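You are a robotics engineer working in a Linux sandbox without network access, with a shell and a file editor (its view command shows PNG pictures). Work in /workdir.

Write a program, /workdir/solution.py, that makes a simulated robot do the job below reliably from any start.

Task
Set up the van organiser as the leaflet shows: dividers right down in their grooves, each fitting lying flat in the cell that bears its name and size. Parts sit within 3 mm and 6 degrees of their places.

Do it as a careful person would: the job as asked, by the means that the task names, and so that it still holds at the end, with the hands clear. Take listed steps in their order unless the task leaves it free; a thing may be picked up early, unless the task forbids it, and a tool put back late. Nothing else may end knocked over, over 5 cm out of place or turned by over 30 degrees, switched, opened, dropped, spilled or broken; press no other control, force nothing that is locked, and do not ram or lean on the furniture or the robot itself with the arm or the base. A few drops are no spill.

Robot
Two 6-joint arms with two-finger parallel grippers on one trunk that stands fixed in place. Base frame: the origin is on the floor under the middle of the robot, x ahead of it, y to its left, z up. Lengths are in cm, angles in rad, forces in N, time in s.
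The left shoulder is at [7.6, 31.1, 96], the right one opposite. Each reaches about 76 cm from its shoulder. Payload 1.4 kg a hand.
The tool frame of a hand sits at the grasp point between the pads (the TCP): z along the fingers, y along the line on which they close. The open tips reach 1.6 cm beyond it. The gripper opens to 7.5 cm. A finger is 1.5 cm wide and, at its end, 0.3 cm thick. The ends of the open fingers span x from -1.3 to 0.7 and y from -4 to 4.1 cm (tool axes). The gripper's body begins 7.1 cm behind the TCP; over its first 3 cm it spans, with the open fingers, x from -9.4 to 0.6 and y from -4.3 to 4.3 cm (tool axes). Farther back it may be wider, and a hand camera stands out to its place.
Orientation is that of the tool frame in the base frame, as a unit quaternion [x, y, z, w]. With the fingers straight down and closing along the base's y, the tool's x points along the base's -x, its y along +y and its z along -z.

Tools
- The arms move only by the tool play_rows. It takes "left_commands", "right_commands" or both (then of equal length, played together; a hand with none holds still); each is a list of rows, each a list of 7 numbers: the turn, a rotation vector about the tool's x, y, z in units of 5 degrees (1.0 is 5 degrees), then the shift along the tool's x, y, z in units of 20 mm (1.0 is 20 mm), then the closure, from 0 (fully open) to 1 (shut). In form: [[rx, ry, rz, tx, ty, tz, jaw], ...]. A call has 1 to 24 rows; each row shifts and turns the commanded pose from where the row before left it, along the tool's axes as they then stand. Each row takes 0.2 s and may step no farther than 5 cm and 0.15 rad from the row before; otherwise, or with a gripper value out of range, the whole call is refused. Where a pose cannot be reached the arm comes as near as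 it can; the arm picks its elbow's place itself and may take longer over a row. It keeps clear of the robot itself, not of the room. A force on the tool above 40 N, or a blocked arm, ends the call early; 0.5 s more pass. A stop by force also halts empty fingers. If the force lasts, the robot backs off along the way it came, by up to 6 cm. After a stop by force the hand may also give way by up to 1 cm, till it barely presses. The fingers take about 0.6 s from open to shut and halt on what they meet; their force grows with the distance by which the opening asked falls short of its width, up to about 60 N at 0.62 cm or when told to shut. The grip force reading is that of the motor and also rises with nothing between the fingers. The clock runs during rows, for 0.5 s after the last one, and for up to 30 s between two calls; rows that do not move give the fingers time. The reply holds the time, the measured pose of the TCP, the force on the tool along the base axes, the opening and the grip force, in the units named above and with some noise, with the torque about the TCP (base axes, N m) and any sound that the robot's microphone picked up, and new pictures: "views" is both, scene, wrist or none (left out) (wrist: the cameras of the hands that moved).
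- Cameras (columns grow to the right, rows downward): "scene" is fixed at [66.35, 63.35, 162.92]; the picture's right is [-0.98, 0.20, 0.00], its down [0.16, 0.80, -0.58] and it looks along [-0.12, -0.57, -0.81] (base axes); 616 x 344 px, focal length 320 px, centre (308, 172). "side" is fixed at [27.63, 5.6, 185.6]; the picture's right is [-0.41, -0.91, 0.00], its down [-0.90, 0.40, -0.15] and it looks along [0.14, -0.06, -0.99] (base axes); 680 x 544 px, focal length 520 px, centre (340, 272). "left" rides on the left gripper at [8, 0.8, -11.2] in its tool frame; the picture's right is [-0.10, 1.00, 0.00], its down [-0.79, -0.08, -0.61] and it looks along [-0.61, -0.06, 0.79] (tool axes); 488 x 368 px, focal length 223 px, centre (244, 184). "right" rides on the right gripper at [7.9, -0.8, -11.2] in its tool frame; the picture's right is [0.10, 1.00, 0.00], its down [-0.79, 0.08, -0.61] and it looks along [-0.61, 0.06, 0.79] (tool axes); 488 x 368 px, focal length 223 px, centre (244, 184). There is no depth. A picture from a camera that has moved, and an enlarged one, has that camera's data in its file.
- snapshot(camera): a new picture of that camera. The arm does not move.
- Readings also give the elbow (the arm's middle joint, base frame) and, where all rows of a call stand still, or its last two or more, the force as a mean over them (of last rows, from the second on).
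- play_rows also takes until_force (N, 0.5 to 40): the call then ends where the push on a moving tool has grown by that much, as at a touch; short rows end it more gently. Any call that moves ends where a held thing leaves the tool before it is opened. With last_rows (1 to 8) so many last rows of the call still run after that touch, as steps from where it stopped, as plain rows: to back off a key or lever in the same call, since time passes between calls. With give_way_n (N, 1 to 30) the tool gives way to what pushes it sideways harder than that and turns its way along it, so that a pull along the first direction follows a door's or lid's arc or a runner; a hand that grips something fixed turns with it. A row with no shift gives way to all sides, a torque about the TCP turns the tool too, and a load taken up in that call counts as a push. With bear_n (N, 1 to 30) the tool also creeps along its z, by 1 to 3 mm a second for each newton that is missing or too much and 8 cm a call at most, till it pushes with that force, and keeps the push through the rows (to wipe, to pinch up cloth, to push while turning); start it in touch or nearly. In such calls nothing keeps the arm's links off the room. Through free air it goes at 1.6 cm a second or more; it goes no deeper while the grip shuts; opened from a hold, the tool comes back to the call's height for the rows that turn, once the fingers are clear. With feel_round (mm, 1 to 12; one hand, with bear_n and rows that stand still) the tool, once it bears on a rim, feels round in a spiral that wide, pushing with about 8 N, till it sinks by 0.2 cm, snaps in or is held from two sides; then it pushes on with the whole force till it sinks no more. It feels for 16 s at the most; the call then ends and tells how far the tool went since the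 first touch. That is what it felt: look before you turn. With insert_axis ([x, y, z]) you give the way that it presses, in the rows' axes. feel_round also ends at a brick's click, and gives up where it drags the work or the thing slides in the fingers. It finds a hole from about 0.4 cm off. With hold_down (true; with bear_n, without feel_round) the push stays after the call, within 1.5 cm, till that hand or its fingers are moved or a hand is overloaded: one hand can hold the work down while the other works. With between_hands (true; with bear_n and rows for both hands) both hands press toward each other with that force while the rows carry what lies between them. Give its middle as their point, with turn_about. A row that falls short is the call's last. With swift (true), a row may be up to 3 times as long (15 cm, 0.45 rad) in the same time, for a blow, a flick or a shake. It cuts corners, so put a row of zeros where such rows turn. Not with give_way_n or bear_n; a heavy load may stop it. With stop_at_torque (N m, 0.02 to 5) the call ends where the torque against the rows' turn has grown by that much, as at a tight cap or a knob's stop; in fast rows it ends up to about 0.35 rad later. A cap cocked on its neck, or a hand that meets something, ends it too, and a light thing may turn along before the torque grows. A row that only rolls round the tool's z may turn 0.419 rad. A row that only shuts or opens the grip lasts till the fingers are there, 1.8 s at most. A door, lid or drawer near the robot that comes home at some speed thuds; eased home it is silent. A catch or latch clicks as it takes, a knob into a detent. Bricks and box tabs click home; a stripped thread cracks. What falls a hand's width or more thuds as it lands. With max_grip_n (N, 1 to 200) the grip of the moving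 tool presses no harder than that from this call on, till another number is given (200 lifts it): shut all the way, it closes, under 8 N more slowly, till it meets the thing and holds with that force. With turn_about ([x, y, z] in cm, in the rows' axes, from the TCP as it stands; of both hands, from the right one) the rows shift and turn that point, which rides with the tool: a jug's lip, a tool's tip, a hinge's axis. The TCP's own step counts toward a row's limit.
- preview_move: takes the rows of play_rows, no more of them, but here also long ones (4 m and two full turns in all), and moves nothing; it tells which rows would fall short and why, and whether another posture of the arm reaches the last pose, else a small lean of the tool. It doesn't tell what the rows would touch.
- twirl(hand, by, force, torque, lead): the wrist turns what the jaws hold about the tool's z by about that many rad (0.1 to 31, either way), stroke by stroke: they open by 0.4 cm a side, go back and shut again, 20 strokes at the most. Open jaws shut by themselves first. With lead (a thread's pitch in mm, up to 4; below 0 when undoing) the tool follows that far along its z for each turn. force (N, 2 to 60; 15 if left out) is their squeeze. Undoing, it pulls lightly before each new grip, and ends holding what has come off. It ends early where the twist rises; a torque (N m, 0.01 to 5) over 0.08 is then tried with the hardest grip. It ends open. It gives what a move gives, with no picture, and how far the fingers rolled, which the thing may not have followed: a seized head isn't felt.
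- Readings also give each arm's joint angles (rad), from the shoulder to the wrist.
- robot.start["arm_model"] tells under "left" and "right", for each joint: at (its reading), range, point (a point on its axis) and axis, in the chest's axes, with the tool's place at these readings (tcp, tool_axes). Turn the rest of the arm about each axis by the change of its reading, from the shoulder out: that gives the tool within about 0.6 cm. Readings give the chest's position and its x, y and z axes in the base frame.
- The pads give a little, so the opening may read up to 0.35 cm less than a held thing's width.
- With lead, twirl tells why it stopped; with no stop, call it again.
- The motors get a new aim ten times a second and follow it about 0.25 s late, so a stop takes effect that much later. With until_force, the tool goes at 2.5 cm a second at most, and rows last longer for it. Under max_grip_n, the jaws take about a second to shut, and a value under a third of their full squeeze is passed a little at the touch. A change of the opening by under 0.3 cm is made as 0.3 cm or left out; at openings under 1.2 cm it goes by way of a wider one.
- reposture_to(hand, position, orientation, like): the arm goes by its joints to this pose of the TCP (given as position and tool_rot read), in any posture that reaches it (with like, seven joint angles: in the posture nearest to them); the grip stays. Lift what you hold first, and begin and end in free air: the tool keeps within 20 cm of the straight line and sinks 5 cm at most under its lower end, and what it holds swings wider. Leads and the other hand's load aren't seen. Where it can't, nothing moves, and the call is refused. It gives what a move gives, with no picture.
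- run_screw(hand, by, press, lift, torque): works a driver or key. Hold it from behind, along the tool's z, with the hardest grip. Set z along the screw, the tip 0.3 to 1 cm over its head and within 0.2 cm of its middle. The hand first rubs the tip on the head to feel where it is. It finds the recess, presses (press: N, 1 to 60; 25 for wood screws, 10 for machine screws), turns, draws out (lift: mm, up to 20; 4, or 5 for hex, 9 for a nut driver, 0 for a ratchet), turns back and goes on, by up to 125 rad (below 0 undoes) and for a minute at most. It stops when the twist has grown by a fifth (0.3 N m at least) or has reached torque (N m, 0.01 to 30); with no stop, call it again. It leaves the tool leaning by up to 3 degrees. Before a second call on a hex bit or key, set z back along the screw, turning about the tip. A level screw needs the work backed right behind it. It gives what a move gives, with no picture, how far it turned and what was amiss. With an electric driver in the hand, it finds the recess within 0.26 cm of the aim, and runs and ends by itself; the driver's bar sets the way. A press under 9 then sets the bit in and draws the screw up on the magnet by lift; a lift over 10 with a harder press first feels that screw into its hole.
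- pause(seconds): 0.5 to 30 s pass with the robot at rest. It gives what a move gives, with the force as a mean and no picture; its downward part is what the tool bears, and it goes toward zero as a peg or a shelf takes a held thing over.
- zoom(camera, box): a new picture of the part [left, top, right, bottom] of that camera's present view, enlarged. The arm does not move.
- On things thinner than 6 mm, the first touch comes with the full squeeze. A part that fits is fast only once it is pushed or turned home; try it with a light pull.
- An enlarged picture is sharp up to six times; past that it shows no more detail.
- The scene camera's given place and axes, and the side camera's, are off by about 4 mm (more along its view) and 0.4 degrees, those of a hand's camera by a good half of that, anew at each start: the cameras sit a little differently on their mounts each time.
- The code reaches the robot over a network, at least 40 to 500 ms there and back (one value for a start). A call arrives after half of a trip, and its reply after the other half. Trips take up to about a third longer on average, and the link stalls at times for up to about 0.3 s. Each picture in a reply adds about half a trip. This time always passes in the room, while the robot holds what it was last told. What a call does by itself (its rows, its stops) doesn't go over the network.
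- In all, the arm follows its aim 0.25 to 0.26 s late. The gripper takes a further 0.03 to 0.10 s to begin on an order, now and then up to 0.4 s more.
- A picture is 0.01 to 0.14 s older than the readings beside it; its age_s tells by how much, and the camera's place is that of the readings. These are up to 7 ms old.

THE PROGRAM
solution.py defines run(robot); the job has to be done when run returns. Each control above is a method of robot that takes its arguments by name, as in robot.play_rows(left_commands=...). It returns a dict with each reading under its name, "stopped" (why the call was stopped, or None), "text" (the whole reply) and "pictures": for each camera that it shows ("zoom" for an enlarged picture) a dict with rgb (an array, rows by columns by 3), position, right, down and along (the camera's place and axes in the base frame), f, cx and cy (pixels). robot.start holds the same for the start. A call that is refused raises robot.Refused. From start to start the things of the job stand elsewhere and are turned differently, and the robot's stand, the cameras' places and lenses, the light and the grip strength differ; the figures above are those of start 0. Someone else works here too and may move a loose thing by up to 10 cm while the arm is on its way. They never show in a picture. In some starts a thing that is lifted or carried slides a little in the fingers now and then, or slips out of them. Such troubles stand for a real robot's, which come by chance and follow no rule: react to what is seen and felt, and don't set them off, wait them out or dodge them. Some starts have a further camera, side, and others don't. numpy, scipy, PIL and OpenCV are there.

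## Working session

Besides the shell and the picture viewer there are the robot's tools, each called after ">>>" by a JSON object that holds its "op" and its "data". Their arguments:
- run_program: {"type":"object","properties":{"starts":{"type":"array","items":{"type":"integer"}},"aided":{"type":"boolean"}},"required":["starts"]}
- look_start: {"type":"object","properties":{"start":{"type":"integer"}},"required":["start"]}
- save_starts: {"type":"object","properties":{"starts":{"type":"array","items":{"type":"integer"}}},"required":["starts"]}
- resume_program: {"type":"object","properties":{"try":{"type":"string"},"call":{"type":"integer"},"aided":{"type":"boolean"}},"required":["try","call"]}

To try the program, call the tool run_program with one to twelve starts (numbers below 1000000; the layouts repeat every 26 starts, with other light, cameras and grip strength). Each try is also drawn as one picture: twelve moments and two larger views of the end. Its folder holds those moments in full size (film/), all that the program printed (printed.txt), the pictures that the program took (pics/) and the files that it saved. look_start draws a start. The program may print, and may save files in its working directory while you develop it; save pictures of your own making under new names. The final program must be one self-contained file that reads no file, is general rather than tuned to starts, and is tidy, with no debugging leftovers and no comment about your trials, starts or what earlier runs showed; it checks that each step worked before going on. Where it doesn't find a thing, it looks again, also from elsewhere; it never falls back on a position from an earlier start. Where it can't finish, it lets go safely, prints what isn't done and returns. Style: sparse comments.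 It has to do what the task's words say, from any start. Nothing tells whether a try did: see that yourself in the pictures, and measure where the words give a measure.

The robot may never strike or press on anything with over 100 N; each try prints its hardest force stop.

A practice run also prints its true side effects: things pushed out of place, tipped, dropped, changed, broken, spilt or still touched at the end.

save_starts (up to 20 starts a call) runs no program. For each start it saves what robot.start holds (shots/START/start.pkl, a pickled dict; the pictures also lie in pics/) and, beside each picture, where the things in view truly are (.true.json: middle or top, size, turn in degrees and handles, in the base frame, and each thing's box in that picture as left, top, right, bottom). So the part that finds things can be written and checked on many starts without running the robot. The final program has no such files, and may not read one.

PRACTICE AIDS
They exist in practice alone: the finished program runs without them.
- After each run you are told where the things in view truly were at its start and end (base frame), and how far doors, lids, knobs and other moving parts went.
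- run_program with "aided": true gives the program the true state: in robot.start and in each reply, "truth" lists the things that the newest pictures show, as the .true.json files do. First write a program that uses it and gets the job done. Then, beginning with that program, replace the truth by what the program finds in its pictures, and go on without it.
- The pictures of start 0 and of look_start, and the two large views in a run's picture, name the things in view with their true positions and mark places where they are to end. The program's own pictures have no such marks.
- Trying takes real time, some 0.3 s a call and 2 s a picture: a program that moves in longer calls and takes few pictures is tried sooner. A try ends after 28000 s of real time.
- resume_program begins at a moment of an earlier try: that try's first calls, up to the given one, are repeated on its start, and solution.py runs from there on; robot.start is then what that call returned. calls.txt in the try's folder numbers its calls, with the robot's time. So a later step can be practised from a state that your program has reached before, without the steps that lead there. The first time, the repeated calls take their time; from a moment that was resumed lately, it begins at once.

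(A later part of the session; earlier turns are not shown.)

```bash
cd /workdir && for s in 111 135 146; do echo == $s; grep -n "TROUBLE\|MOVED\|LOST\|FIND\|MISSING\|REFUS\|SHOVED\|TIGHT\|CRASH\|^MET\|^PUT\|ROUND" runs/029_start$s/log.txt | cut -c1-230; done
```

```text
== 111
41:ROUND
46:PUT divider left 2.1 from [-8.5 23.   1.9] to [-5.1  6.   2.2] w 0.2 skew 0.0 gc 0.1 z [ 0.37  0.   -0.93] 235.3
71:PUT divider right 0.9 from [-5.1  6.   2.2] to [  5.  -12.    2.2] w 0.2 skew 0.0 gc 0.4 z [ 0.67  0.   -0.74] 323.1
102:PUT divider left 1.0 from [-8.5 26.4  1.9] to [ 5.1 -3.   2.2] w 0.2 skew 0.0 gc 0.5 z [ 0.72  0.   -0.7 ] 435.4
132:PUT divider left 0.5 from [-8.6 29.8  1.9] to [5.1 6.  2.2] w 0.2 skew 0.0 gc 0.3 z [ 0.61  0.   -0.79] 555.5
162:PUT divider left 0.5 from [-8.6 33.2  1.9] to [-4.9 -6.   2.2] w 0.2 skew 0.0 gc 0.2 z [ 0.56  0.   -0.83] 664.9
192:PUT divider left 0.2 from [-8.6 36.6  1.9] to [-4.9  2.8  2.2] w 0.2 skew 0.0 gc 0.1 z [ 0.44  0.   -0.9 ] 778.1
222:PUT divider left 0.2 from [-8.6 40.   1.9] to [-5.1 11.9  2.2] w 0.2 skew 0.0 gc 0.1 z [ 0.37  0.01 -0.93] 882.0
250:PUT cross 22 left 4.3 from [-17.5 -31.8   1. ] to [ 5.  11.9  1.7] w 2.596 skew 0.0 gc 1.5 z [ 0.63 -0.43 -0.65] 981.2
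266:PUT cross 22 left 2.4 from [ 4.7 11.7  1.7] to [ 5.  11.9  1.7] w 2.596 skew 0.0 gc 1.9 z [ 0.62  0.05 -0.78] 1055.7
283:PUT tee 22 left 5.5 from [-15.2 -18.3   1.3] to [-0.8 36.3  1.3] w 2.596 skew 0.0 gc 0.7 z [ 0.28 -0.27 -0.92] 1135.3
297:PUT tee 22 left 2.9 from [-0.7 36.2  1.3] to [3.8 1.4 1.7] w 2.596 skew 0.0 gc 2.0 z [ 0.6  -0.18 -0.78] 1205.4
314:PUT elbow 22 left 8.7 from [ 7.6 31.4  1.3] to [-14.8 -27.3   1.3] w 2.596 skew 0.0 gc 1.1 z [ 0.63  0.39 -0.67] 1271.6
325:TROUBLE placing elbow 22 the elbow 22 has slid in the fingers
337:PUT elbow 22 right 4.3 from [-14.7 -26.6   1.3] to [ 3.8 -6.4  1.7] w 2.596 skew 0.0 gc 3.1 z [-0.05  0.66 -0.75] 1359.4
345:TROUBLE elbow 22 the arm was stopped
347:MOVED large elbow [-13.4 -25.3   1.3] -> [-13.  -24.8   1.3] 0 -6.0
365:PUT elbow 22 right 7.6 from [-14.5 -26.1   1.3] to [ 3.7 -6.4  1.7] w 2.596 skew 0.0 gc 2.3 z [ 0.02  0.63 -0.77] 1419.3
382:PUT coupling 22 right 2.4 from [-15.6 -42.4   1.3] to [  5.1 -15.1   1.7] w 2.596 skew 0.0 gc 0.7 z [ 0.43 -0.18 -0.88] 1482.3
386:MOVED large coupling [-15.5 -42.2   1.3] -> [ 19.1 -91.6 -71.9] 45 128.0
388:TROUBLE coupling 22 the coupling 22 has gone
390:MOVED large coupling [ 19.1 -91.6 -71.9] -> [ 19.8 -91.1 -71.9] 81 128.0
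443:SHOVED 0.29 -0.767 0.002 False
444:      look left no tray [0 0 0 0] MISSING
474:PUT cross 15 right 2.4 from [ -1.  -25.5   1. ] to [ -5.  -12.1   1.4] w 1.93 skew 0.0 gc 1.4 z [ 0.34  0.07 -0.94] 1751.7
491:PUT tee 15 right 6.0 from [  5.9 -36.4   1. ] to [ -6.2 -28.2   1. ] w 1.93 skew 0.0 gc 1.4 z [ 0.42 -0.07 -0.91] 1803.1
507:PUT tee 15 right 2.5 from [ -6.5 -28.1   1. ] to [-6.4 -1.6  1.4] w 1.93 skew 0.0 gc 1.5 z [ 0.3   0.48 -0.82] 1865.4
524:PUT elbow 15 right 6.2 from [ 11.9 -23.9   1. ] to [-6.4  8.7  1.4] w 1.93 skew 0.0 gc 2.5 z [ 0.71 -0.09 -0.7 ] 1921.6
535:TROUBLE placing elbow 15 the elbow 15 has slid in the fingers
546:PUT coupling 15 left 8.8 from [18.6 32.5 -0.2] to [-2.5 28.   1. ] w 1.93 skew 0.0 gc 2.9 z [ 0.74 -0.14 -0.65] 2003.0
549:MET left [-2.02 -0.29 -2.98 -0.01  0.06 -0.  ] [-0.1   1.27  0.78  0.17  1.33 -0.49] [ 0.93 -1.9   9.03 -4.49 -0.98 -0.95] [1.6, 0.9, 4.4]
550:TROUBLE coupling 15 the hand met something
555:PUT coupling 15 left 8.0 from [18.5 32.4 -0.2] to [-0.5 28.   1. ] w 1.93 skew 0.37 gc 2.3 z [ 0.77 -0.02 -0.64] 2029.4
558:MET left [-1.55 -0.55 -2.85 -0.01  0.06 -0.01] [-0.12  1.24  0.87  0.09  1.44 -0.07] [-0.09 -0.74  6.73 -3.63 -1.03 -1.08] [-2.1, -1.5, 3.9]
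559:TROUBLE coupling 15 the hand met something
562:PUT coupling 15 left 10.2 from [18.6 32.5 -0.2] to [-5.2 14.9  1.4] w 1.93 skew 0.08 gc 4.6 z [ 0.75  0.08 -0.66] 2059.2
565:MET left [-1.49 -0.21 -2.28 -0.    0.05 -0.  ] [-0.03  1.25  0.86  0.11  1.61 -0.53] [-0.04 -1.43  7.98 -4.4  -0.84  0.45] [0.1, -1.8, 4.2]
566:TROUBLE coupling 15 the hand met something
569:PUT coupling 15 left 11.1 from [18.5 32.5 -0.2] to [-1.5 22.   1. ] w 1.93 skew 0.16 gc 1.5 z [ 0.74 -0.22 -0.64] 2084.6
572:MET left [-1.56 -0.13 -2.29 -0.01  0.06 -0.  ] [-0.17  1.32  0.73  0.19  1.2  -0.2 ] [-0.31 -1.71  7.91 -3.83 -0.93 -1.17] [-5.5, -1.0, 4.3]
573:TROUBLE coupling 15 the hand met something
576:PUT coupling 15 left 12.6 from [18.6 32.4 -0.2] to [-1.5 24.   1. ] w 1.93 skew 0.6 gc 4.0 z [ 0.75  0.19 -0.64] 2111.5
579:MET left [-1.38  0.17 -2.38 -0.    0.05  0.  ] [-0.04  1.24  0.89  0.06  1.7   0.08] [ 0.82 -0.96  7.1  -3.71 -0.94 -0.85] [-0.8, 1.0, 3.3]
580:TROUBLE coupling 15 the hand met something
583:PUT coupling 15 left 13.9 from [18.6 32.5 -0.2] to [-5.2 14.9  1.4] w 1.93 skew -0.03 gc 6.3 z [ 0.72  0.19 -0.66] 2136.1
589:TROUBLE coupling 15 the hand met something
592:PUT coupling 15 left 14.6 from [18.7 32.6 -0.2] to [-0.5 27.   1. ] w 1.93 skew 0.02 gc 1.9 z [ 0.73 -0.28 -0.63] 2182.7
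595:MET left [-1.4  -0.08 -2.18 -0.    0.05 -0.  ] [-0.17  1.33  0.7   0.22  1.14 -0.38] [-0.28 -1.98  9.34 -4.87 -0.75 -1.01] [1.4, -1.0, 4.0]
596:TROUBLE coupling 15 the hand met something
599:PUT coupling 15 left 15.6 from [18.8 32.6 -0.2] to [-0.5 24.   1. ] w 1.93 skew -0.24 gc 4.0 z [ 0.73 -0.31 -0.61] 2210.6
618:ROUND
759:PUT coupling 15 left 3.9 from [-0.8 24.6  1. ] to [-5.1 14.8  1.4] w 1.93 skew 0.0 gc 0.9 z [ 0.13  0.02 -0.99] 2798.3
764:MET left [-1.77  0.11 -1.59  0.    0.05  0.  ] [0.05 1.06 1.06 0.83 1.57 0.29] [ 0.55 -0.63  5.59 -2.61  1.02  0.61] [0.0, -0.1, 4.4]
765:TROUBLE coupling 15 the hand met something
768:PUT coupling 15 left 4.5 from [-0.8 24.6  1. ] to [-5.1 14.9  1.4] w 5.594 skew 0.0 gc 3.5 z [ 0.14 -0.62 -0.77] 2828.1
788:PUT coupling 15 left 4.4 from [-5.2 14.3  1.4] to [-5.1 14.9  1.4] w 5.594 skew 0.0 gc 3.3 z [ 0.   -0.54 -0.84] 2924.2
807:ROUND
925:PUT coupling 22 left 8.2 from [ 3.8 12.   1.5] to [ -9.5 -23.    1.3] w 2.596 skew 0.0 gc 1.2 z [ 0.66 -0.04 -0.75] 3404.9
928:TROUBLE coupling 22 the coupling 22 has gone
929:CRASH Traceback (most recent call last):
== 135
43:PUT coupling 22 right 3.7 from [-17.3 -36.6   1.1] to [ -5.5 -32.    1.3] w 2.596 skew 0.0 gc 0.4 z [ 0.59  0.01 -0.81] 174.8
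61:ROUND
66:PUT divider left 2.2 from [-8.6 23.1  1.8] to [-5.1  9.1  2.2] w 0.2 skew 0.0 gc 0.0 z [ 0.31 -0.   -0.95] 255.7
91:PUT divider right 1.0 from [-5.1  9.   2.2] to [  5.  -12.    2.2] w 0.2 skew 0.0 gc 0.4 z [ 0.67  0.   -0.74] 326.2
99:      look right no tray [  2  95   4 183] MISSING
100:MOVED small cross [ -1.  -25.5   1. ] -> [ -1.  -26.8   1. ] 0 -90.0
101:MOVED van organiser [-0.2 -0.2  2. ] -> [ 3.  -4.4  2. ] 0 -90.0
102:      look left no tray [ 25 366  25 395] MISSING
103:TROUBLE placing divider the tray has moved
105:SHOVED 3.101 -4.227 -0.006 True
106:FIND TRAY [ 3.05 -4.29  0.  ] False
130:PUT divider left 2.3 from [-8.5 26.5  1.8] to [-2.1  4.7  2.2] w 0.2 skew 0.0 gc 0.1 z [ 0.44 -0.   -0.9 ] 461.9
155:PUT divider right 1.0 from [-2.1  4.7  2.2] to [ 8.  -7.3  2.2] w 0.2 skew 0.0 gc 0.5 z [ 0.72 -0.   -0.69] 536.9
186:PUT divider left 0.9 from [-8.5 29.9  1.8] to [7.8 1.8 2.2] w 0.2 skew 0.0 gc 0.4 z [ 0.67  0.   -0.74] 611.9
216:PUT divider left 0.9 from [-8.5 33.3  1.9] to [ -2.2 -10.2   2.2] w 0.2 skew 0.0 gc 0.4 z [ 0.72  0.   -0.69] 714.6
246:PUT divider left 0.4 from [-8.5 36.7  1.9] to [-2.3 -1.2  2.2] w 0.2 skew 0.0 gc 0.2 z [ 0.56  0.01 -0.83] 820.8
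267:TROUBLE placing divider the divider is not in its groove
291:PUT divider left 0.2 from [-8.6 40.2  1.9] to [-2.4  7.7  2.2] w 0.2 skew 0.0 gc 0.1 z [ 0.44  0.01 -0.9 ] 947.0
319:PUT cross 22 left 5.9 from [-11.5 -25.5   1.3] to [ 2.5 23.   1.3] w 2.596 skew 0.0 gc 1.2 z [ 0.1  -0.78 -0.62] 1033.4
333:PUT cross 22 left 3.0 from [ 2.6 23.   1.3] to [7.7 7.9 1.7] w 2.596 skew 0.0 gc 2.2 z [ 0.44 -0.49 -0.75] 1100.5
352:PUT tee 22 right 6.9 from [-18.5 -12.9   0.8] to [ 6.6 -2.7  1.7] w 2.596 skew 0.0 gc 4.0 z [ 0.77 -0.33 -0.54] 1175.5
361:TROUBLE placing tee 22 the tee 22 has slid in the fingers
369:PUT tee 22 right 7.4 from [-14.  -28.3   1.3] to [ 6.6 -2.7  1.7] w 2.596 skew 0.0 gc 4.0 z [ 0.57  0.35 -0.74] 1235.3
385:PUT tee 22 right 8.5 from [ 6.3 -2.6  1.7] to [ 6.5 -2.7  1.7] w 2.596 skew 0.0 gc 4.0 z [ 0.65  0.17 -0.74] 1292.4
401:PUT tee 22 right 8.9 from [ 6.4 -2.8  1.7] to [ 6.6 -2.7  1.7] w 2.596 skew 0.0 gc 4.0 z [ 0.65  0.18 -0.74] 1354.9
418:PUT elbow 22 left 7.2 from [ 6.4 35.2  1.3] to [-14.1  -3.9   1.3] w 2.596 skew 0.0 gc 0.8 z [ 0.3   0.58 -0.76] 1417.0
429:TROUBLE placing elbow 22 the elbow 22 has slid in the fingers
437:PUT elbow 22 right 4.1 from [-13.9  -3.4   1.1] to [  6.6 -10.4   1.7] w 2.596 skew 0.0 gc 2.0 z [ 0.16  0.6  -0.78] 1481.8
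453:PUT elbow 22 right 4.5 from [  6.8 -10.5   1.7] to [  6.6 -10.4   1.7] w 2.596 skew 0.0 gc 2.3 z [ 0.63  0.07 -0.77] 1548.3
472:PUT coupling 22 right 2.5 from [ -5.5 -32.    1.3] to [  8.  -19.2   1.7] w 2.596 skew 0.0 gc 0.8 z [ 0.37 -0.2  -0.91] 1607.8
493:PUT cross 15 right 2.3 from [ -1.  -26.9   1. ] to [ -2.  -16.3   1.4] w 1.93 skew 0.0 gc 1.4 z [ 0.34  0.04 -0.94] 1678.4
510:PUT tee 15 right 6.2 from [ 13.9 -34.2   0.9] to [ -3.2 -37.2   1. ] w 1.93 skew 0.0 gc 1.2 z [ 0.71 -0.04 -0.71] 1732.9
524:PUT tee 15 right 2.4 from [ -3.4 -37.    1. ] to [-3.6 -5.8  1.4] w 1.93 skew 0.0 gc 1.4 z [ 0.19  0.41 -0.89] 1787.0
545:PUT elbow 15 right 9.1 from [ 19.  -24.7  -0.2] to [ -4.  -32.1   1. ] w 1.93 skew 0.19 gc 2.2 z [ 0.73  0.25 -0.63] 1874.0
547:MOVED small elbow [ 17.6 -26.1  -0.2] -> [ 23.2 -33.6  -0.2] 0 -178.0
549:TROUBLE elbow 15 the elbow 15 has gone
578:TROUBLE elbow 15 the hands cannot get at the elbow 15
585:PUT elbow 15 right 17.4 from [ 24.6 -32.2  -0.2] to [-14.   -2.1   1. ] w 1.93 skew 0.23 gc 5.0 z [ 0.82  0.02 -0.57] 2023.2
588:MET right [-1.25  0.06 -2.23 -0.01  0.04 -0.  ] [ 0.03  1.5   0.44  0.2   1.58 -0.28] [ 0.36 -1.64  7.01 -2.08 -1.23  1.01] [-11.5, -0.6, 1.7]
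589:TROUBLE elbow 15 the hand met something
597:PUT elbow 15 right 21.7 from [ 24.6 -32.1  -0.2] to [-14.   13.9   1. ] w 1.93 skew 0.3 gc 5.4 z [ 0.82  0.09 -0.57] 2066.8
602:TROUBLE elbow 15 the elbow 15 lies differently
609:TROUBLE elbow 15 the hands cannot get at the elbow 15
616:PUT elbow 15 right 24.8 from [ 24.7 -32.3  -0.2] to [-15.   -7.1   1. ] w 1.93 skew 0.14 gc 4.9 z [ 0.83 -0.08 -0.56] 2166.4
630:PUT elbow 15 left 2.3 from [-15.4  -7.5   1. ] to [-3.7  4.5  1.4] w 1.93 skew 0.0 gc 1.5 z [ 0.41 -0.2  -0.89] 2226.8
647:PUT coupling 15 left 5.2 from [13.9 34.8  1. ] to [-2.5 10.7  1.4] w 5.594 skew 0.0 gc 3.9 z [ 0.55  0.52 -0.65] 2285.1
666:ROUND
== 146
39:ROUND
44:PUT divider right 0.4 from [-8.5 23.1  1.8] to [  5.  -11.9   2.2] w 0.2 skew 0.0 gc 0.2 z [ 0.56  0.   -0.83] 209.3
74:PUT divider right 0.7 from [-8.5 26.4  1.9] to [ 5.  -3.   2.2] w 0.2 skew 0.0 gc 0.3 z [ 0.67 -0.   -0.75] 324.6
104:PUT divider right 1.2 from [-8.5 29.9  1.8] to [5.  6.  2.2] w 0.2 skew 0.0 gc 0.5 z [ 0.72  0.   -0.7 ] 435.8
134:PUT divider right 3.9 from [-8.6 33.3  1.8] to [-5.2 -6.   2.2] w 0.2 skew 0.0 gc 0.6 z [ 0.76 -0.01 -0.65] 534.3
164:PUT divider left 0.7 from [-8.5 36.7  1.8] to [-5.1  3.   2.2] w 0.2 skew 0.0 gc 0.3 z [ 0.67 -0.   -0.75] 648.6
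194:PUT divider left 0.3 from [-8.5 40.1  1.9] to [-5.2 12.   2.2] w 0.2 skew 0.0 gc 0.1 z [ 0.43  0.   -0.9 ] 748.2
222:PUT cross 22 right 2.1 from [-14.7 -25.6   1.3] to [ 4.8 12.   1.7] w 2.596 skew 0.0 gc 0.9 z [ 0.52 -0.14 -0.84] 830.1
230:TROUBLE cross 22 the arm was stopped
249:PUT cross 22 right 2.1 from [-14.6 -25.7   1.3] to [ 4.9 12.   1.7] w 2.596 skew 0.0 gc 1.1 z [ 0.46 -0.21 -0.86] 891.9
266:PUT tee 22 right 1.6 from [  2.4 -36.3   1.3] to [3.5 1.5 1.7] w 2.596 skew 0.0 gc 0.9 z [ 0.12 -0.37 -0.92] 956.2
283:PUT elbow 22 left 8.8 from [16.  27.1  1.1] to [-12.7  11.    1.3] w 2.596 skew -0.21 gc 2.4 z [ 0.74  0.37 -0.56] 1028.5
289:TROUBLE elbow 22 the hand met something
292:PUT elbow 22 left 11.1 from [16.  27.3  1.3] to [-12.9  -7.1   1.3] w 2.596 skew -0.44 gc 3.4 z [ 0.79  0.28 -0.55] 1071.2
300:MOVED large tee [4.9 1.5 1.7] -> [4.2 0.3 1.7] 0 -91.0
301:MOVED large cross [ 4.7 12.   1.7] -> [ 4.3 10.7  1.7] 0 -1.0
302:MOVED van organiser [-0.2  0.   2. ] -> [-0.9 -1.2  2. ] 0 -91.0
308:TROUBLE placing elbow 22 the elbow 22 has slid in the fingers
315:TROUBLE placing elbow 22 the elbow 22 has slid in the fingers
326:SHOVED -0.757 -1.232 -0.02 True
328:PUT elbow 22 right 1.3 from [-12.7   5.7   1.1] to [ 2.7 -7.5  1.7] w 2.596 skew 0.0 gc 0.7 z [ 0.24 -0.24 -0.94] 1181.0
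344:PUT elbow 22 right 1.3 from [ 2.7 -7.7  1.7] to [ 2.8 -7.5  1.7] w 2.596 skew 0.0 gc 0.8 z [ 0.36  0.   -0.93] 1242.8
361:PUT coupling 22 right 1.6 from [-12.9 -52.1   0.1] to [  3.9 -16.3   1.7] w 2.596 skew 0.0 gc 0.3 z [ 0.16 -0.03 -0.99] 1288.7
382:PUT cross 15 right 2.1 from [  1.8 -25.8   1. ] to [ -6.1 -13.2   1.4] w 1.93 skew 0.0 gc 1.1 z [ 0.02 -0.13 -0.99] 1368.7
399:PUT tee 15 right 7.4 from [ 18.  -35.6  -0.2] to [-7.3 -2.6  1.4] w 1.93 skew 0.0 gc 3.5 z [ 0.63 -0.45 -0.64] 1420.7
410:TROUBLE placing tee 15 the tee 15 has slid in the fingers
421:PUT elbow 15 right 2.8 from [  9.9 -23.3   1. ] to [-7.2  7.7  1.4] w 1.93 skew 0.0 gc 1.4 z [ 0.36  0.44 -0.82] 1494.2
438:PUT coupling 15 left 5.0 from [19.3 35.4 -0.2] to [-5.7 13.8  1.4] w 5.594 skew 0.0 gc 3.9 z [ 0.73 -0.22 -0.65] 1561.6
444:TROUBLE coupling 15 the hand met something
447:PUT coupling 15 left 8.7 from [19.3 35.3 -0.2] to [-5.7 13.8  1.4] w 5.594 skew 0.0 gc 3.3 z [ 0.67 -0.2  -0.71] 1601.0
452:MET left [-1.57 -0.04 -2.27  0.01  0.05 -0.  ] [ 0.1   1.37  0.67  0.33  1.46 -0.13] [ 1.48 -1.54  6.69 -4.11  0.84  1.37] [-0.5, 0.9, 3.4]
453:TROUBLE coupling 15 the hand met something
457:PUT coupling 15 left 8.4 from [19.4 35.3 -0.2] to [-5.7 13.8  1.4] w 1.93 skew 0.0 gc 5.2 z [ 0.61  0.21 -0.76] 1629.9
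460:MET left [-0.72  0.64 -2.51  0.01  0.05  0.01] [0.18 1.16 0.99 0.36 1.93 1.48] [-0.49  1.79 -0.68 -1.33  0.77 -0.2 ] [-8.8, 1.1, 3.0]
461:TROUBLE coupling 15 the hand met something
464:PUT coupling 15 left 10.7 from [19.3 35.4 -0.2] to [-5.7 13.8  1.4] w 1.93 skew -0.0 gc 5.3 z [ 0.6 -0.  -0.8] 1652.6
470:TROUBLE coupling 15 the hand met something
472:MOVED small coupling [19.2 35.2 -0.2] -> [20.4 34.8 -0.2] 86 -106.0
474:PUT coupling 15 left 11.9 from [20.6 34.9 -0.2] to [-5.7 13.8  1.4] w 5.594 skew 0.0 gc 3.5 z [ 0.74 -0.22 -0.64] 1698.4
493:ROUND
```

```bash
cd /workdir && cat dev/wrap.py src/dbgtool.py
```

```text
import sys,builtins,os; sys.path[:0]=['/workdir/src','/workdir/dev']
from dbgtool import *
from h_job import *
S={'n':0,'o':None}
def tname(f): return 'yellow divider' if f.kind=='divider' else ('large ' if f.size==22 else 'small ')+f.kind
def terr(f,P,T):
    if not T or S['o'] is None: return ''
    m=apply(P,f.middle[None])[0];ts=[t for t in T if t['name']==tname(f)]
    if not ts: return 'not in truth'
    t=min(ts,key=lambda t:norm(np.array(t['centre'])-S['o']-m));c=m-(np.array(t['centre'])-S['o']);tr=[u for u in T if u['name']=='van organiser'];J=S['job'];w=''
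    if tr and J.in_tray(P): dt=J.tray[:2,3]-(np.array(tr[0]['centre'])-S['o'])[:2];w=' tray %s %.1f/%.0f'%((dt*10).round(1),np.degrees(np.arctan2(J.tray[1,0],J.tray[0,0])),tr[0]['yaw']+90)
    per={'cross':90,'coupling':180,'divider':180}.get(f.kind,360)
    R=P[:3,:3]@rot(-EZ*np.pi/2*(f.kind in('tee','elbow','divider')))
    y=(np.degrees(np.arctan2(R[1,0],R[0,0]))-t['yaw']+per/2)%per-per/2
    return 'ERR %s yaw %.1f tilt %.0f/%s'%((c*10).round(1),y,np.degrees(abs(np.arcsin(P[2,0])) if f.kind=='coupling' else np.arccos(min(1,P[2,2]))),t['tilt'])+w
def note(tag,v,f,P,share,others):
    S['n']+=1;d=untwist(inv(f.pose)@P)*[10,10,10,57,57,57]
    dbg('   ',S['n'],tag,f.name,'%.2f'%share,'d',d.round(1),terr(f,P,v.truth))
    im=v.rgb.copy()
    for Q,col in ((f.pose,(0,0,255)),(P,(255,0,0))):
        pts,uv,n,k=edges_in_view(v,f.edges(Q,v.eye),others)
        for u in uv: cv2.circle(im,tuple(int(x) for x in (u-.5)*8),7,col,-1,cv2.LINE_AA,3)
    cv2.putText(im,'%d %s %s %.2f'%(S['n'],tag,f.name,share),(4,16),0,.55,(255,255,255),2)
    os.makedirs('n',exist_ok=True);Image.fromarray(im.clip(0,255).astype(np.uint8)).save('n/%03d.jpg'%S['n'],quality=88)
    dump('note',v.picture,v.pose,v.mount,v.width,v.truth,S['n'],tag,f.name,f.pose,P,share,[(p.name,p.pose) for p in S['job'].parts if p is not f])
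builtins.note=note
_i=Job.__init__
def init(self,robot):
    _i(self,robot);S['job']=self
    o=inv(self.arms[0].model.base0)[:3,3];S['o']=np.array([round((o[0]-1.3)/5)*5+1.3,round((o[1]-2)/5)*5+2,73.2])
    dv=[t for t in robot.start.get('truth',[]) if 'div' in t['name']]
    if dv: S['o'][0]=dv[0]['centre'][0]+8.5;S['o'][1]=min([(t['centre'][1]-y for t in dv[:1] for y in RACK_Y)][0],key=lambda y:abs(y-S['o'][1]))
    dbg('origin',S['o'],o)
Job.__init__=init
def truly(job,arm):
    T=arm.reply.get('truth')
    if not T or not arm.load: return ''
    arm.carry();return terr(arm.load,arm.load.pose,T)
builtins.truly=truly

LAST={}
def watch_truth(T):
    """Logs things that moved without being held."""
    if not T: return
    J=S['job'];held=[tname(a.load) for a in J.arms if a.load]
    for name in {t['name'] for t in T}:
        ts=[t for t in T if t['name']==name]
        if 'div' in name: continue
        c=np.array(ts[0]['centre'])
        if name in LAST and name not in held and norm(c-LAST[name][0])>0.35 and not LAST[name][1]: dbg('MOVED',name,LAST[name][0]-S['o'],'->',c-S['o'],ts[0].get('tilt'),ts[0].get('yaw'))
        LAST[name]=c,name in held
builtins.watch_truth=watch_truth
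import h_job
h_job.PATIENCE=3400
_d=builtins.dbg
def dbg2(*a):
    _d(*a)
    if str(a[0]).startswith('TROUBLE'):
        S['t']=S.get('t',0)+1
        if S['t']>16: h_job.PATIENCE=0
builtins.dbg=dbg2

import json
if os.path.exists('/workdir/dev/inject.py'): exec(open('/workdir/dev/inject.py').read())
import pickle, numpy as np, builtins
from PIL import Image
np.set_printoptions(precision=2,suppress=True,linewidth=200)
_f=None
def dbg(*a):
    global _f
    if _f is None: _f=open('log.txt','a')
    print(*[round(float(x),3) if isinstance(x,(float,np.floating)) else x for x in a],file=_f,flush=True)
def dump(*a):
    with open('dump.pkl','ab') as f: pickle.dump(a,f)
def loads(run):
    out=[]
    with open(f'/workdir/runs/{run}/dump.pkl','rb') as f:
        while True:
            try: out.append(pickle.load(f))
            except EOFError: return out
builtins.dbg=dbg;builtins.dump=dump
```

```bash
cd /workdir && sed -n 376,392p runs/029_start111/log.txt | cut -c1-260; echo; sed -n 86,110p runs/029_start135/log.txt | cut -c1-260; echo; sed -n 283,327p runs/029_start146/log.txt | cut -c1-260; grep -n "^STOP" runs/029_*/log.txt | cut -c1-600
```

```text
    down [-0.3  0.4 -0.3  0.5 -0.8  0.4] [-4.0, -1.7, 2.5]
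      look right [ 0.59  0.66 -0.64] [281 301 403 424] 
    105 inspect elbow 22 0.93 d [-1.2  1.  -0.  -0.   0.  -0.6] ERR [-0.7 -0.  -0. ] yaw -0.3 tilt 0/0 tray [-0.2 -0.1] 0.3/0
DONE elbow 22 3 1476.1
      look right no tray [0 0 0 0] 
    106 inspect coupling 22 0.86 d [-0.9  1.   0.   0.  -0.   0.1] ERR [-1.  -1.9 -0. ] yaw 0.2 tilt 0/0
PUT coupling 22 right 2.4 from [-15.6 -42.4   1.3] to [  5.1 -15.1   1.7] w 2.596 skew 0.0 gc 0.7 z [ 0.43 -0.18 -0.88] 1482.3
      look right no tray [0 0 0 0] 
    107 home coupling 22 0.74 d [-1.6 -0.5 -0.2  0.   0.4  0.1] ERR [ 0.7 -2.1 -0.3] yaw 0.3 tilt 0/0
      look right no tray [0 0 0 0] 
MOVED large coupling [-15.5 -42.2   1.3] -> [ 19.1 -91.6 -71.9] 45 128.0
    108 home coupling 22 0.08 d [-0.6 -0.4  0.   0.  -0.1 -1.1] ERR [-344.6  492.   731.8] yaw 26.3 tilt 0/45
TROUBLE coupling 22 the coupling 22 has gone
      look right no tray [0 0 0 0] 
MOVED large coupling [ 19.1 -91.6 -71.9] -> [ 19.8 -91.1 -71.9] 81 128.0
    109 inspect coupling 22 0.09 d [ 9.7 -9.2  0.3  0.  -0.4 -1.8] ERR [-357.3  499.3  732. ] yaw 25.5 tilt 0/81
      look right no tray [ 10  28 123 143] 

    ends [-0.11  0.08 14.94 -0.11 -0.48 15.48]
      look left [ 0.36  0.37 -0.07] [511 515 654 659] 
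      look left [ 0.47  0.08 -0.04] [311 311 367 367] 
    19 inspect divider 0.93 d [-0.2  0.2  0.1  0.2 -0.1 -0.3] ERR [-0.5  0.4  0.1] yaw -0.2 tilt 0/0 tray [-0.8  0.3] 0.1/0
    20 inspect divider 0.93 d [-0.2  0.2  0.1  0.2 -0.1 -0.3] ERR [-0.5  0.4  0.1] yaw -0.2 tilt 0/0 tray [-0.8  0.3] 0.1/0
PUT divider right 1.0 from [-5.1  9.   2.2] to [  5.  -12.    2.2] w 0.2 skew 0.0 gc 0.4 z [ 0.67  0.   -0.74] 326.2
      look right [-1.4  -0.38 -0.49] [120 121 208 233] 
    21 home divider 0.82 d [-0.1  0.2 -0.2 -0.   0.   0. ] ERR [ 0.4  0.8 -0.2] yaw 0.1 tilt 0/0 tray [-0.   0.6] 0.0/0
      look right no tray [ 18  21 109 143] 
    22 home divider 0.82 d [-0.1 -0.6 -0.2  0.   0.   0.2] ERR [ 0.3  0.2 -0.4] yaw 0.3 tilt 0/0 tray [-0.   0.6] 0.0/0
    at [-1.1  0.4 -1.  -0.2  0.1  0. ] True [0.86 1.13 0.99 0.47 2.06 0.81]
    shut 0.15 0.2 [-1.2  0.3 -0.8 -0.1  0.1  0. ]
      look right [ 1.18  3.08 -0.93] [ 72  74 187 223] 
      look right no tray [  2  95   4 183] MISSING
MOVED small cross [ -1.  -25.5   1. ] -> [ -1.  -26.8   1. ] 0 -90.0
MOVED van organiser [-0.2 -0.2  2. ] -> [ 3.  -4.4  2. ] 0 -90.0
      look left no tray [ 25 366  25 395] MISSING
TROUBLE placing divider the tray has moved
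      look right [-31.03  42.09  -0.65] [345 365 419 500] 
SHOVED 3.101 -4.227 -0.006 True
FIND TRAY [ 3.05 -4.29  0.  ] False
      look right [ 1.28 -0.09  0.02] [110 110 189 195] 
      look left [ 0.27  0.47 -0.1 ] [323 324 389 391] 
    23 grip divider 0.97 d [-0.7 -0.  -0.9 -0.   0.1 -0. ] ERR [ 0.9  0.1 -0.4] yaw -0.3 tilt 1/0 tray [-0.1  1.1] -0.1/0
      look right [-0.13  0.06 -0.06] [ 62  62 123 150] 

PUT elbow 22 left 8.8 from [16.  27.1  1.1] to [-12.7  11.    1.3] w 2.596 skew -0.21 gc 2.4 z [ 0.74  0.37 -0.56] 1028.5
      look left no tray [0 0 0 0] 
    73 home elbow 22 0.60 d [ 1.8  5.2  0.2  0.1 -0.5 -0.3] ERR [ 6.5  1.7 -1.4] yaw -0.2 tilt 19/20
      look left no tray [0 0 0 0] 
    74 home elbow 22 0.61 d [ 1.2  7.2  0.7 -0.7 -0.8 -2.1] ERR [12.5  4.7 -0.7] yaw -2.0 tilt 18/20
    at [-10.   -0.8   0.1  -0.5   0.4  -0.3] False [0.43 1.29 0.88 0.27 2.28 0.49]
TROUBLE elbow 22 the hand met something
      look left no tray [0 0 0 0] 
    75 inspect elbow 22 0.86 d [ -4.2 -11.1  -0.1  -0.4   2.1   6.1] ERR [ 0.9  1.9 -0.1] yaw -0.1 tilt 21/20
PUT elbow 22 left 11.1 from [16.  27.3  1.3] to [-12.9  -7.1   1.3] w 2.596 skew -0.44 gc 3.4 z [ 0.79  0.28 -0.55] 1071.2
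      look left no tray [0 0 0 0] 
    76 home elbow 22 0.58 d [ 1.   0.5  0.   0.4 -0.4  0.2] ERR [ 2.   1.5 -0.4] yaw -0.0 tilt 20/20
      look left no tray [0 0 0 0] 
    77 home elbow 22 0.58 d [ 1.1  3.9  0.   0.1 -0.5 -0.6] ERR [ 5.5  3.1 -0.6] yaw -0.6 tilt 20/20
    at [-1.8 -0.4 -0.1 -0.1  0.5  0.6] True [0.44 1.21 1.1  0.06 2.22 0.32]
    shut 2.46 2.596 [-1.8  0.5  0.  -0.4  0.5  0.6]
      look left no tray [ 0  0 54 54] 
MOVED large tee [4.9 1.5 1.7] -> [4.2 0.3 1.7] 0 -91.0
MOVED large cross [ 4.7 12.   1.7] -> [ 4.3 10.7  1.7] 0 -1.0
MOVED van organiser [-0.2  0.   2. ] -> [-0.9 -1.2  2. ] 0 -91.0
    78 grip elbow 22 0.45 d [-0.8  0.8  1.9  2.9 -0.4  0.9] ERR [-1.7 -1.7 -3.4] yaw 0.8 tilt 2/10
      look left no tray [ 0  0 54 54] 
      look right [10.56  9.69 -0.76] [158 164 234 329] 
    79 grip elbow 22 0.21 d [-0.3 -0.2  1.6  3.4 -0.6 -0.8] ERR [-3.7 -1.6 -4.1] yaw -0.9 tilt 3/10
    80 grip elbow 22 0.21 d [-0.3 -0.2  1.6  3.4 -0.6 -0.8] ERR [-3.7 -0.6 -4.1] yaw -0.9 tilt 3/10
TROUBLE placing elbow 22 the elbow 22 has slid in the fingers
      look left no tray [ 0  0 55 55] 
    81 grip elbow 22 0.45 d [-0.3  0.4 -0.6 -2.3  0.2 -0.1] ERR [-2.6 -2.  -4.7] yaw -0.2 tilt 3/10
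      look left no tray [ 0  0 54 54] 
      look right [10.58  9.92 -0.74] [158 163 229 322] 
    82 grip elbow 22 0.25 d [-1.1  0.7 -0.8 -2.2  0.4  0.3] ERR [-2.2 -1.1 -5.3] yaw 0.2 tilt 3/10
    83 grip elbow 22 0.25 d [-1.1  0.7 -0.8 -2.2  0.4  0.3] ERR [-2.2 -1.1 -5.3] yaw 0.2 tilt 3/10
TROUBLE placing elbow 22 the elbow 22 has slid in the fingers
      look left no tray [ 0  0 55 94] 
    84 grip elbow 22 0.49 d [ 0.6 -0.3 -3.5 -5.1  0.3 -0.8] ERR [-3.  -0.3 -9.2] yaw -1.3 tilt 6/11
      look left no tray [ 0  0 56 95] 
      look right [ 6.82 10.18 -0.33] [100 103 168 213] 
    85 grip elbow 22 0.41 d [-3.1 -2.6  6.8 11.7 -3.8 -0.6] ERR [-1.9  4.  -1.4] yaw -1.6 tilt 12/11
    86 grip elbow 22 0.41 d [-3.1 -2.6  6.8 11.7 -3.8 -0.6] ERR [-1.9  3.  -1.4] yaw -1.6 tilt 12/11
      look left no tray [0 0 0 0] 
    87 grip elbow 22 0.55 d [-0.2  0.3 -0.9  1.1 -0.1  0.3] ERR [-2.3  2.9 -1.2] yaw -1.2 tilt 0/3
    down [ 0.1 -0.2 -0.5 -0.  -1.  -0.2] [-2.9, 4.0, 3.7]
      look right [ 6.91 10.56 -0.65] [139 139 261 267] 
SHOVED -0.757 -1.232 -0.02 True
    88 inspect elbow 22 0.92 d [ 2.   2.2 -1.6 -0.1  0.4  1.4] ERR [-0.9  0.6 -1.7] yaw 0.4 tilt 0/0
runs/029_start111/log.txt:344:STOP right stopped in row 7 (right hand): the held thing left the tool; the commanded pose is now the measured one "clock: 1379.3\nleft_position: [22.74, 47.59, 100.29]\nleft_tool_rot: [-0.002, 1.0, 0.008, 0.011]\nleft_wrist_force: [0.7, 0.0, 0.6]\nleft_torque: [-0.01, -0.02, 0.03]\nleft_gripper_width: 4.59\nleft_grip_force: 0.1\nleft_joint angles: [-0.696, -0.01, 0.0, 1.742, 1.382, 1.569, -0.693]\nleft_elbow: [7.3, 31.1, 122.39]\nright_position: [41.75, -22.26, 80.02]\nright_tool_rot: [-0.622, 0.696, 0.301, 0.192]\nright_wrist_force: [0.3, 0.3, -0.1]\nright_torqu
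runs/029_start125/log.txt:436:STOP right None "clock: 1534.4\nleft_position: [22.1, 47.83, 100.41]\nleft_tool_rot: [0.002, 1.0, 0.006, -0.005]\nleft_wrist_force: [0.6, -0.1, 0.9]\nleft_mean force: [0.68, 0.49, 0.19]\nleft_torque: [0.03, -0.05, 0.02]\nleft_gripper_width: 0.0\nleft_grip_force: 42.0\nleft_joint angles: [-0.707, 0.0, 0.0, 1.731, 1.408, 1.585, -0.71]\nleft_elbow: [7.49, 31.31, 122.41]\nright_position: [49.79, -34.98, 75.84]\nright_tool_rot: [0.377, 0.805, -0.088, 0.449]\nright_wrist_force: [-0.6, -0.5, 0.3]\nright_mean force: [-0.37, -0.11, 0.72]\nright_torque: [0.01, 0.02, 0.0]\nr
runs/029_start133/log.txt:310:STOP right None "clock: 1354.8\nleft_position: [22.55, 48.06, 100.64]\nleft_tool_rot: [-0.003, 1.0, 0.004, 0.002]\nleft_wrist_force: [3.1, 3.1, 0.7]\nleft_mean force: [3.16, 2.6, 0.26]\nleft_torque: [-0.02, -0.14, -0.1]\nleft_gripper_width: 4.56\nleft_grip_force: 0.1\nleft_joint angles: [-0.71, 0.014, 0.0, 1.707, 1.412, 1.574, -0.705]\nleft_elbow: [7.79, 31.5, 122.4]\nright_position: [57.03, -3.67, 76.52]\nright_tool_rot: [0.023, 0.973, 0.055, 0.223]\nright_wrist_force: [5.2, 1.9, -0.1]\nright_mean force: [2.67, 1.35, 0.08]\nright_torque: [-0.03, 0.04, -0.05]\nrig
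runs/029_start133/log.txt:377:STOP right stopped in row 8 (right hand): the held thing left the tool; the commanded pose is now the measured one "clock: 1634.0\nleft_position: [22.96, 48.44, 101.51]\nleft_tool_rot: [-0.01, 1.0, 0.018, 0.016]\nleft_wrist_force: [-0.9, 0.3, -0.1]\nleft_torque: [0.04, 0.01, -0.03]\nleft_gripper_width: 0.0\nleft_grip_force: 38.5\nleft_joint angles: [-0.71, 0.005, 0.0, 1.676, 1.414, 1.578, -0.691]\nleft_elbow: [7.59, 31.39, 122.41]\nright_position: [46.77, -22.86, 80.7]\nright_tool_rot: [0.368, 0.921, -0.019, 0.123]\nright_wrist_force: [0.0, 0.0, 0.1]\nright_torque
runs/029_start135/log.txt:590:STOP right None "clock: 2038.2\nleft_position: [22.07, 47.88, 100.52]\nleft_tool_rot: [0.002, 1.0, 0.003, -0.002]\nleft_wrist_force: [0.7, -0.6, -0.1]\nleft_torque: [-0.03, -0.05, 0.05]\nleft_gripper_width: 0.0\nleft_grip_force: 40.3\nleft_joint angles: [-0.712, 0.0, 0.0, 1.724, 1.415, 1.578, -0.717]\nleft_elbow: [7.51, 31.31, 122.4]\nright_position: [78.07, -29.3, 81.25]\nright_tool_rot: [-0.13, 0.86, -0.062, 0.49]\nright_wrist_force: [-0.2, 0.0, -2.4]\nright_torque: [-0.04, -0.23, -0.02]\nright_gripper_width: 0.0\nright_grip_force: 42.5\nright_joint angles: [0.0
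runs/029_start139/log.txt:280:STOP left None "clock: 1051.4\nleft_position: [53.34, 36.68, 75.75]\nleft_tool_rot: [0.23, 0.858, -0.122, 0.443]\nleft_wrist_force: [0.0, 0.4, 1.4]\nleft_mean force: [0.18, 0.04, 0.08]\nleft_torque: [-0.02, 0.03, 0.02]\nleft_gripper_width: 2.86\nleft_grip_force: 0.1\nleft_joint angles: [-0.314, 0.764, 0.0, 2.007, -0.384, 0.913, -0.572]\nleft_elbow: [25.29, 36.31, 115.0]\nleft hand out of reach, approached as far as the arm can: row 1 (row 1: the arm can't take that pose from this posture; short by 0.0 cm and 0.052 rad)\nright_position: [22.79, -47.64, 100.05]\nrig
runs/029_start146/log.txt:229:STOP right stopped in row 6 (right hand): the held thing left the tool; the commanded pose is now the measured one "clock: 851.5\nleft_position: [22.57, 47.79, 100.03]\nleft_tool_rot: [-0.001, 1.0, -0.003, 0.002]\nleft_wrist_force: [0.4, -0.1, -0.8]\nleft_torque: [0.01, 0.01, 0.01]\nleft_gripper_width: 2.25\nleft_grip_force: 0.1\nleft_joint angles: [-0.707, 0.014, 0.0, 1.731, 1.396, 1.564, -0.705]\nleft_elbow: [7.78, 31.51, 122.4]\nright_position: [33.46, -38.18, 80.0]\nright_tool_rot: [0.082, 0.949, -0.058, 0.298]\nright_wrist_force: [0.4, -1.0, -0.4]\nright_torq
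runs/029_start146/log.txt:454:STOP left None "clock: 1624.7\nleft_position: [71.31, 22.05, 80.59]\nleft_tool_rot: [0.126, 0.927, -0.041, 0.352]\nleft_wrist_force: [-5.0, 1.1, -2.2]\nleft_torque: [-0.11, -0.12, -0.06]\nleft_gripper_width: 0.0\nleft_grip_force: 36.6\nleft_joint angles: [0.105, 1.415, 0.0, 0.339, 0.668, 1.475, -0.129]\nleft_elbow: [33.89, 27.1, 100.09]\nleft hand out of reach, approached as far as the arm can: row 1 (row 1: the arm is stretched; short by 0.8 cm and 0.0 rad)\nright_position: [22.73, -48.16, 100.43]\nright_tool_rot: [-0.001, 1.0, -0.005, 0.001]\nright_wrist_force: 
```

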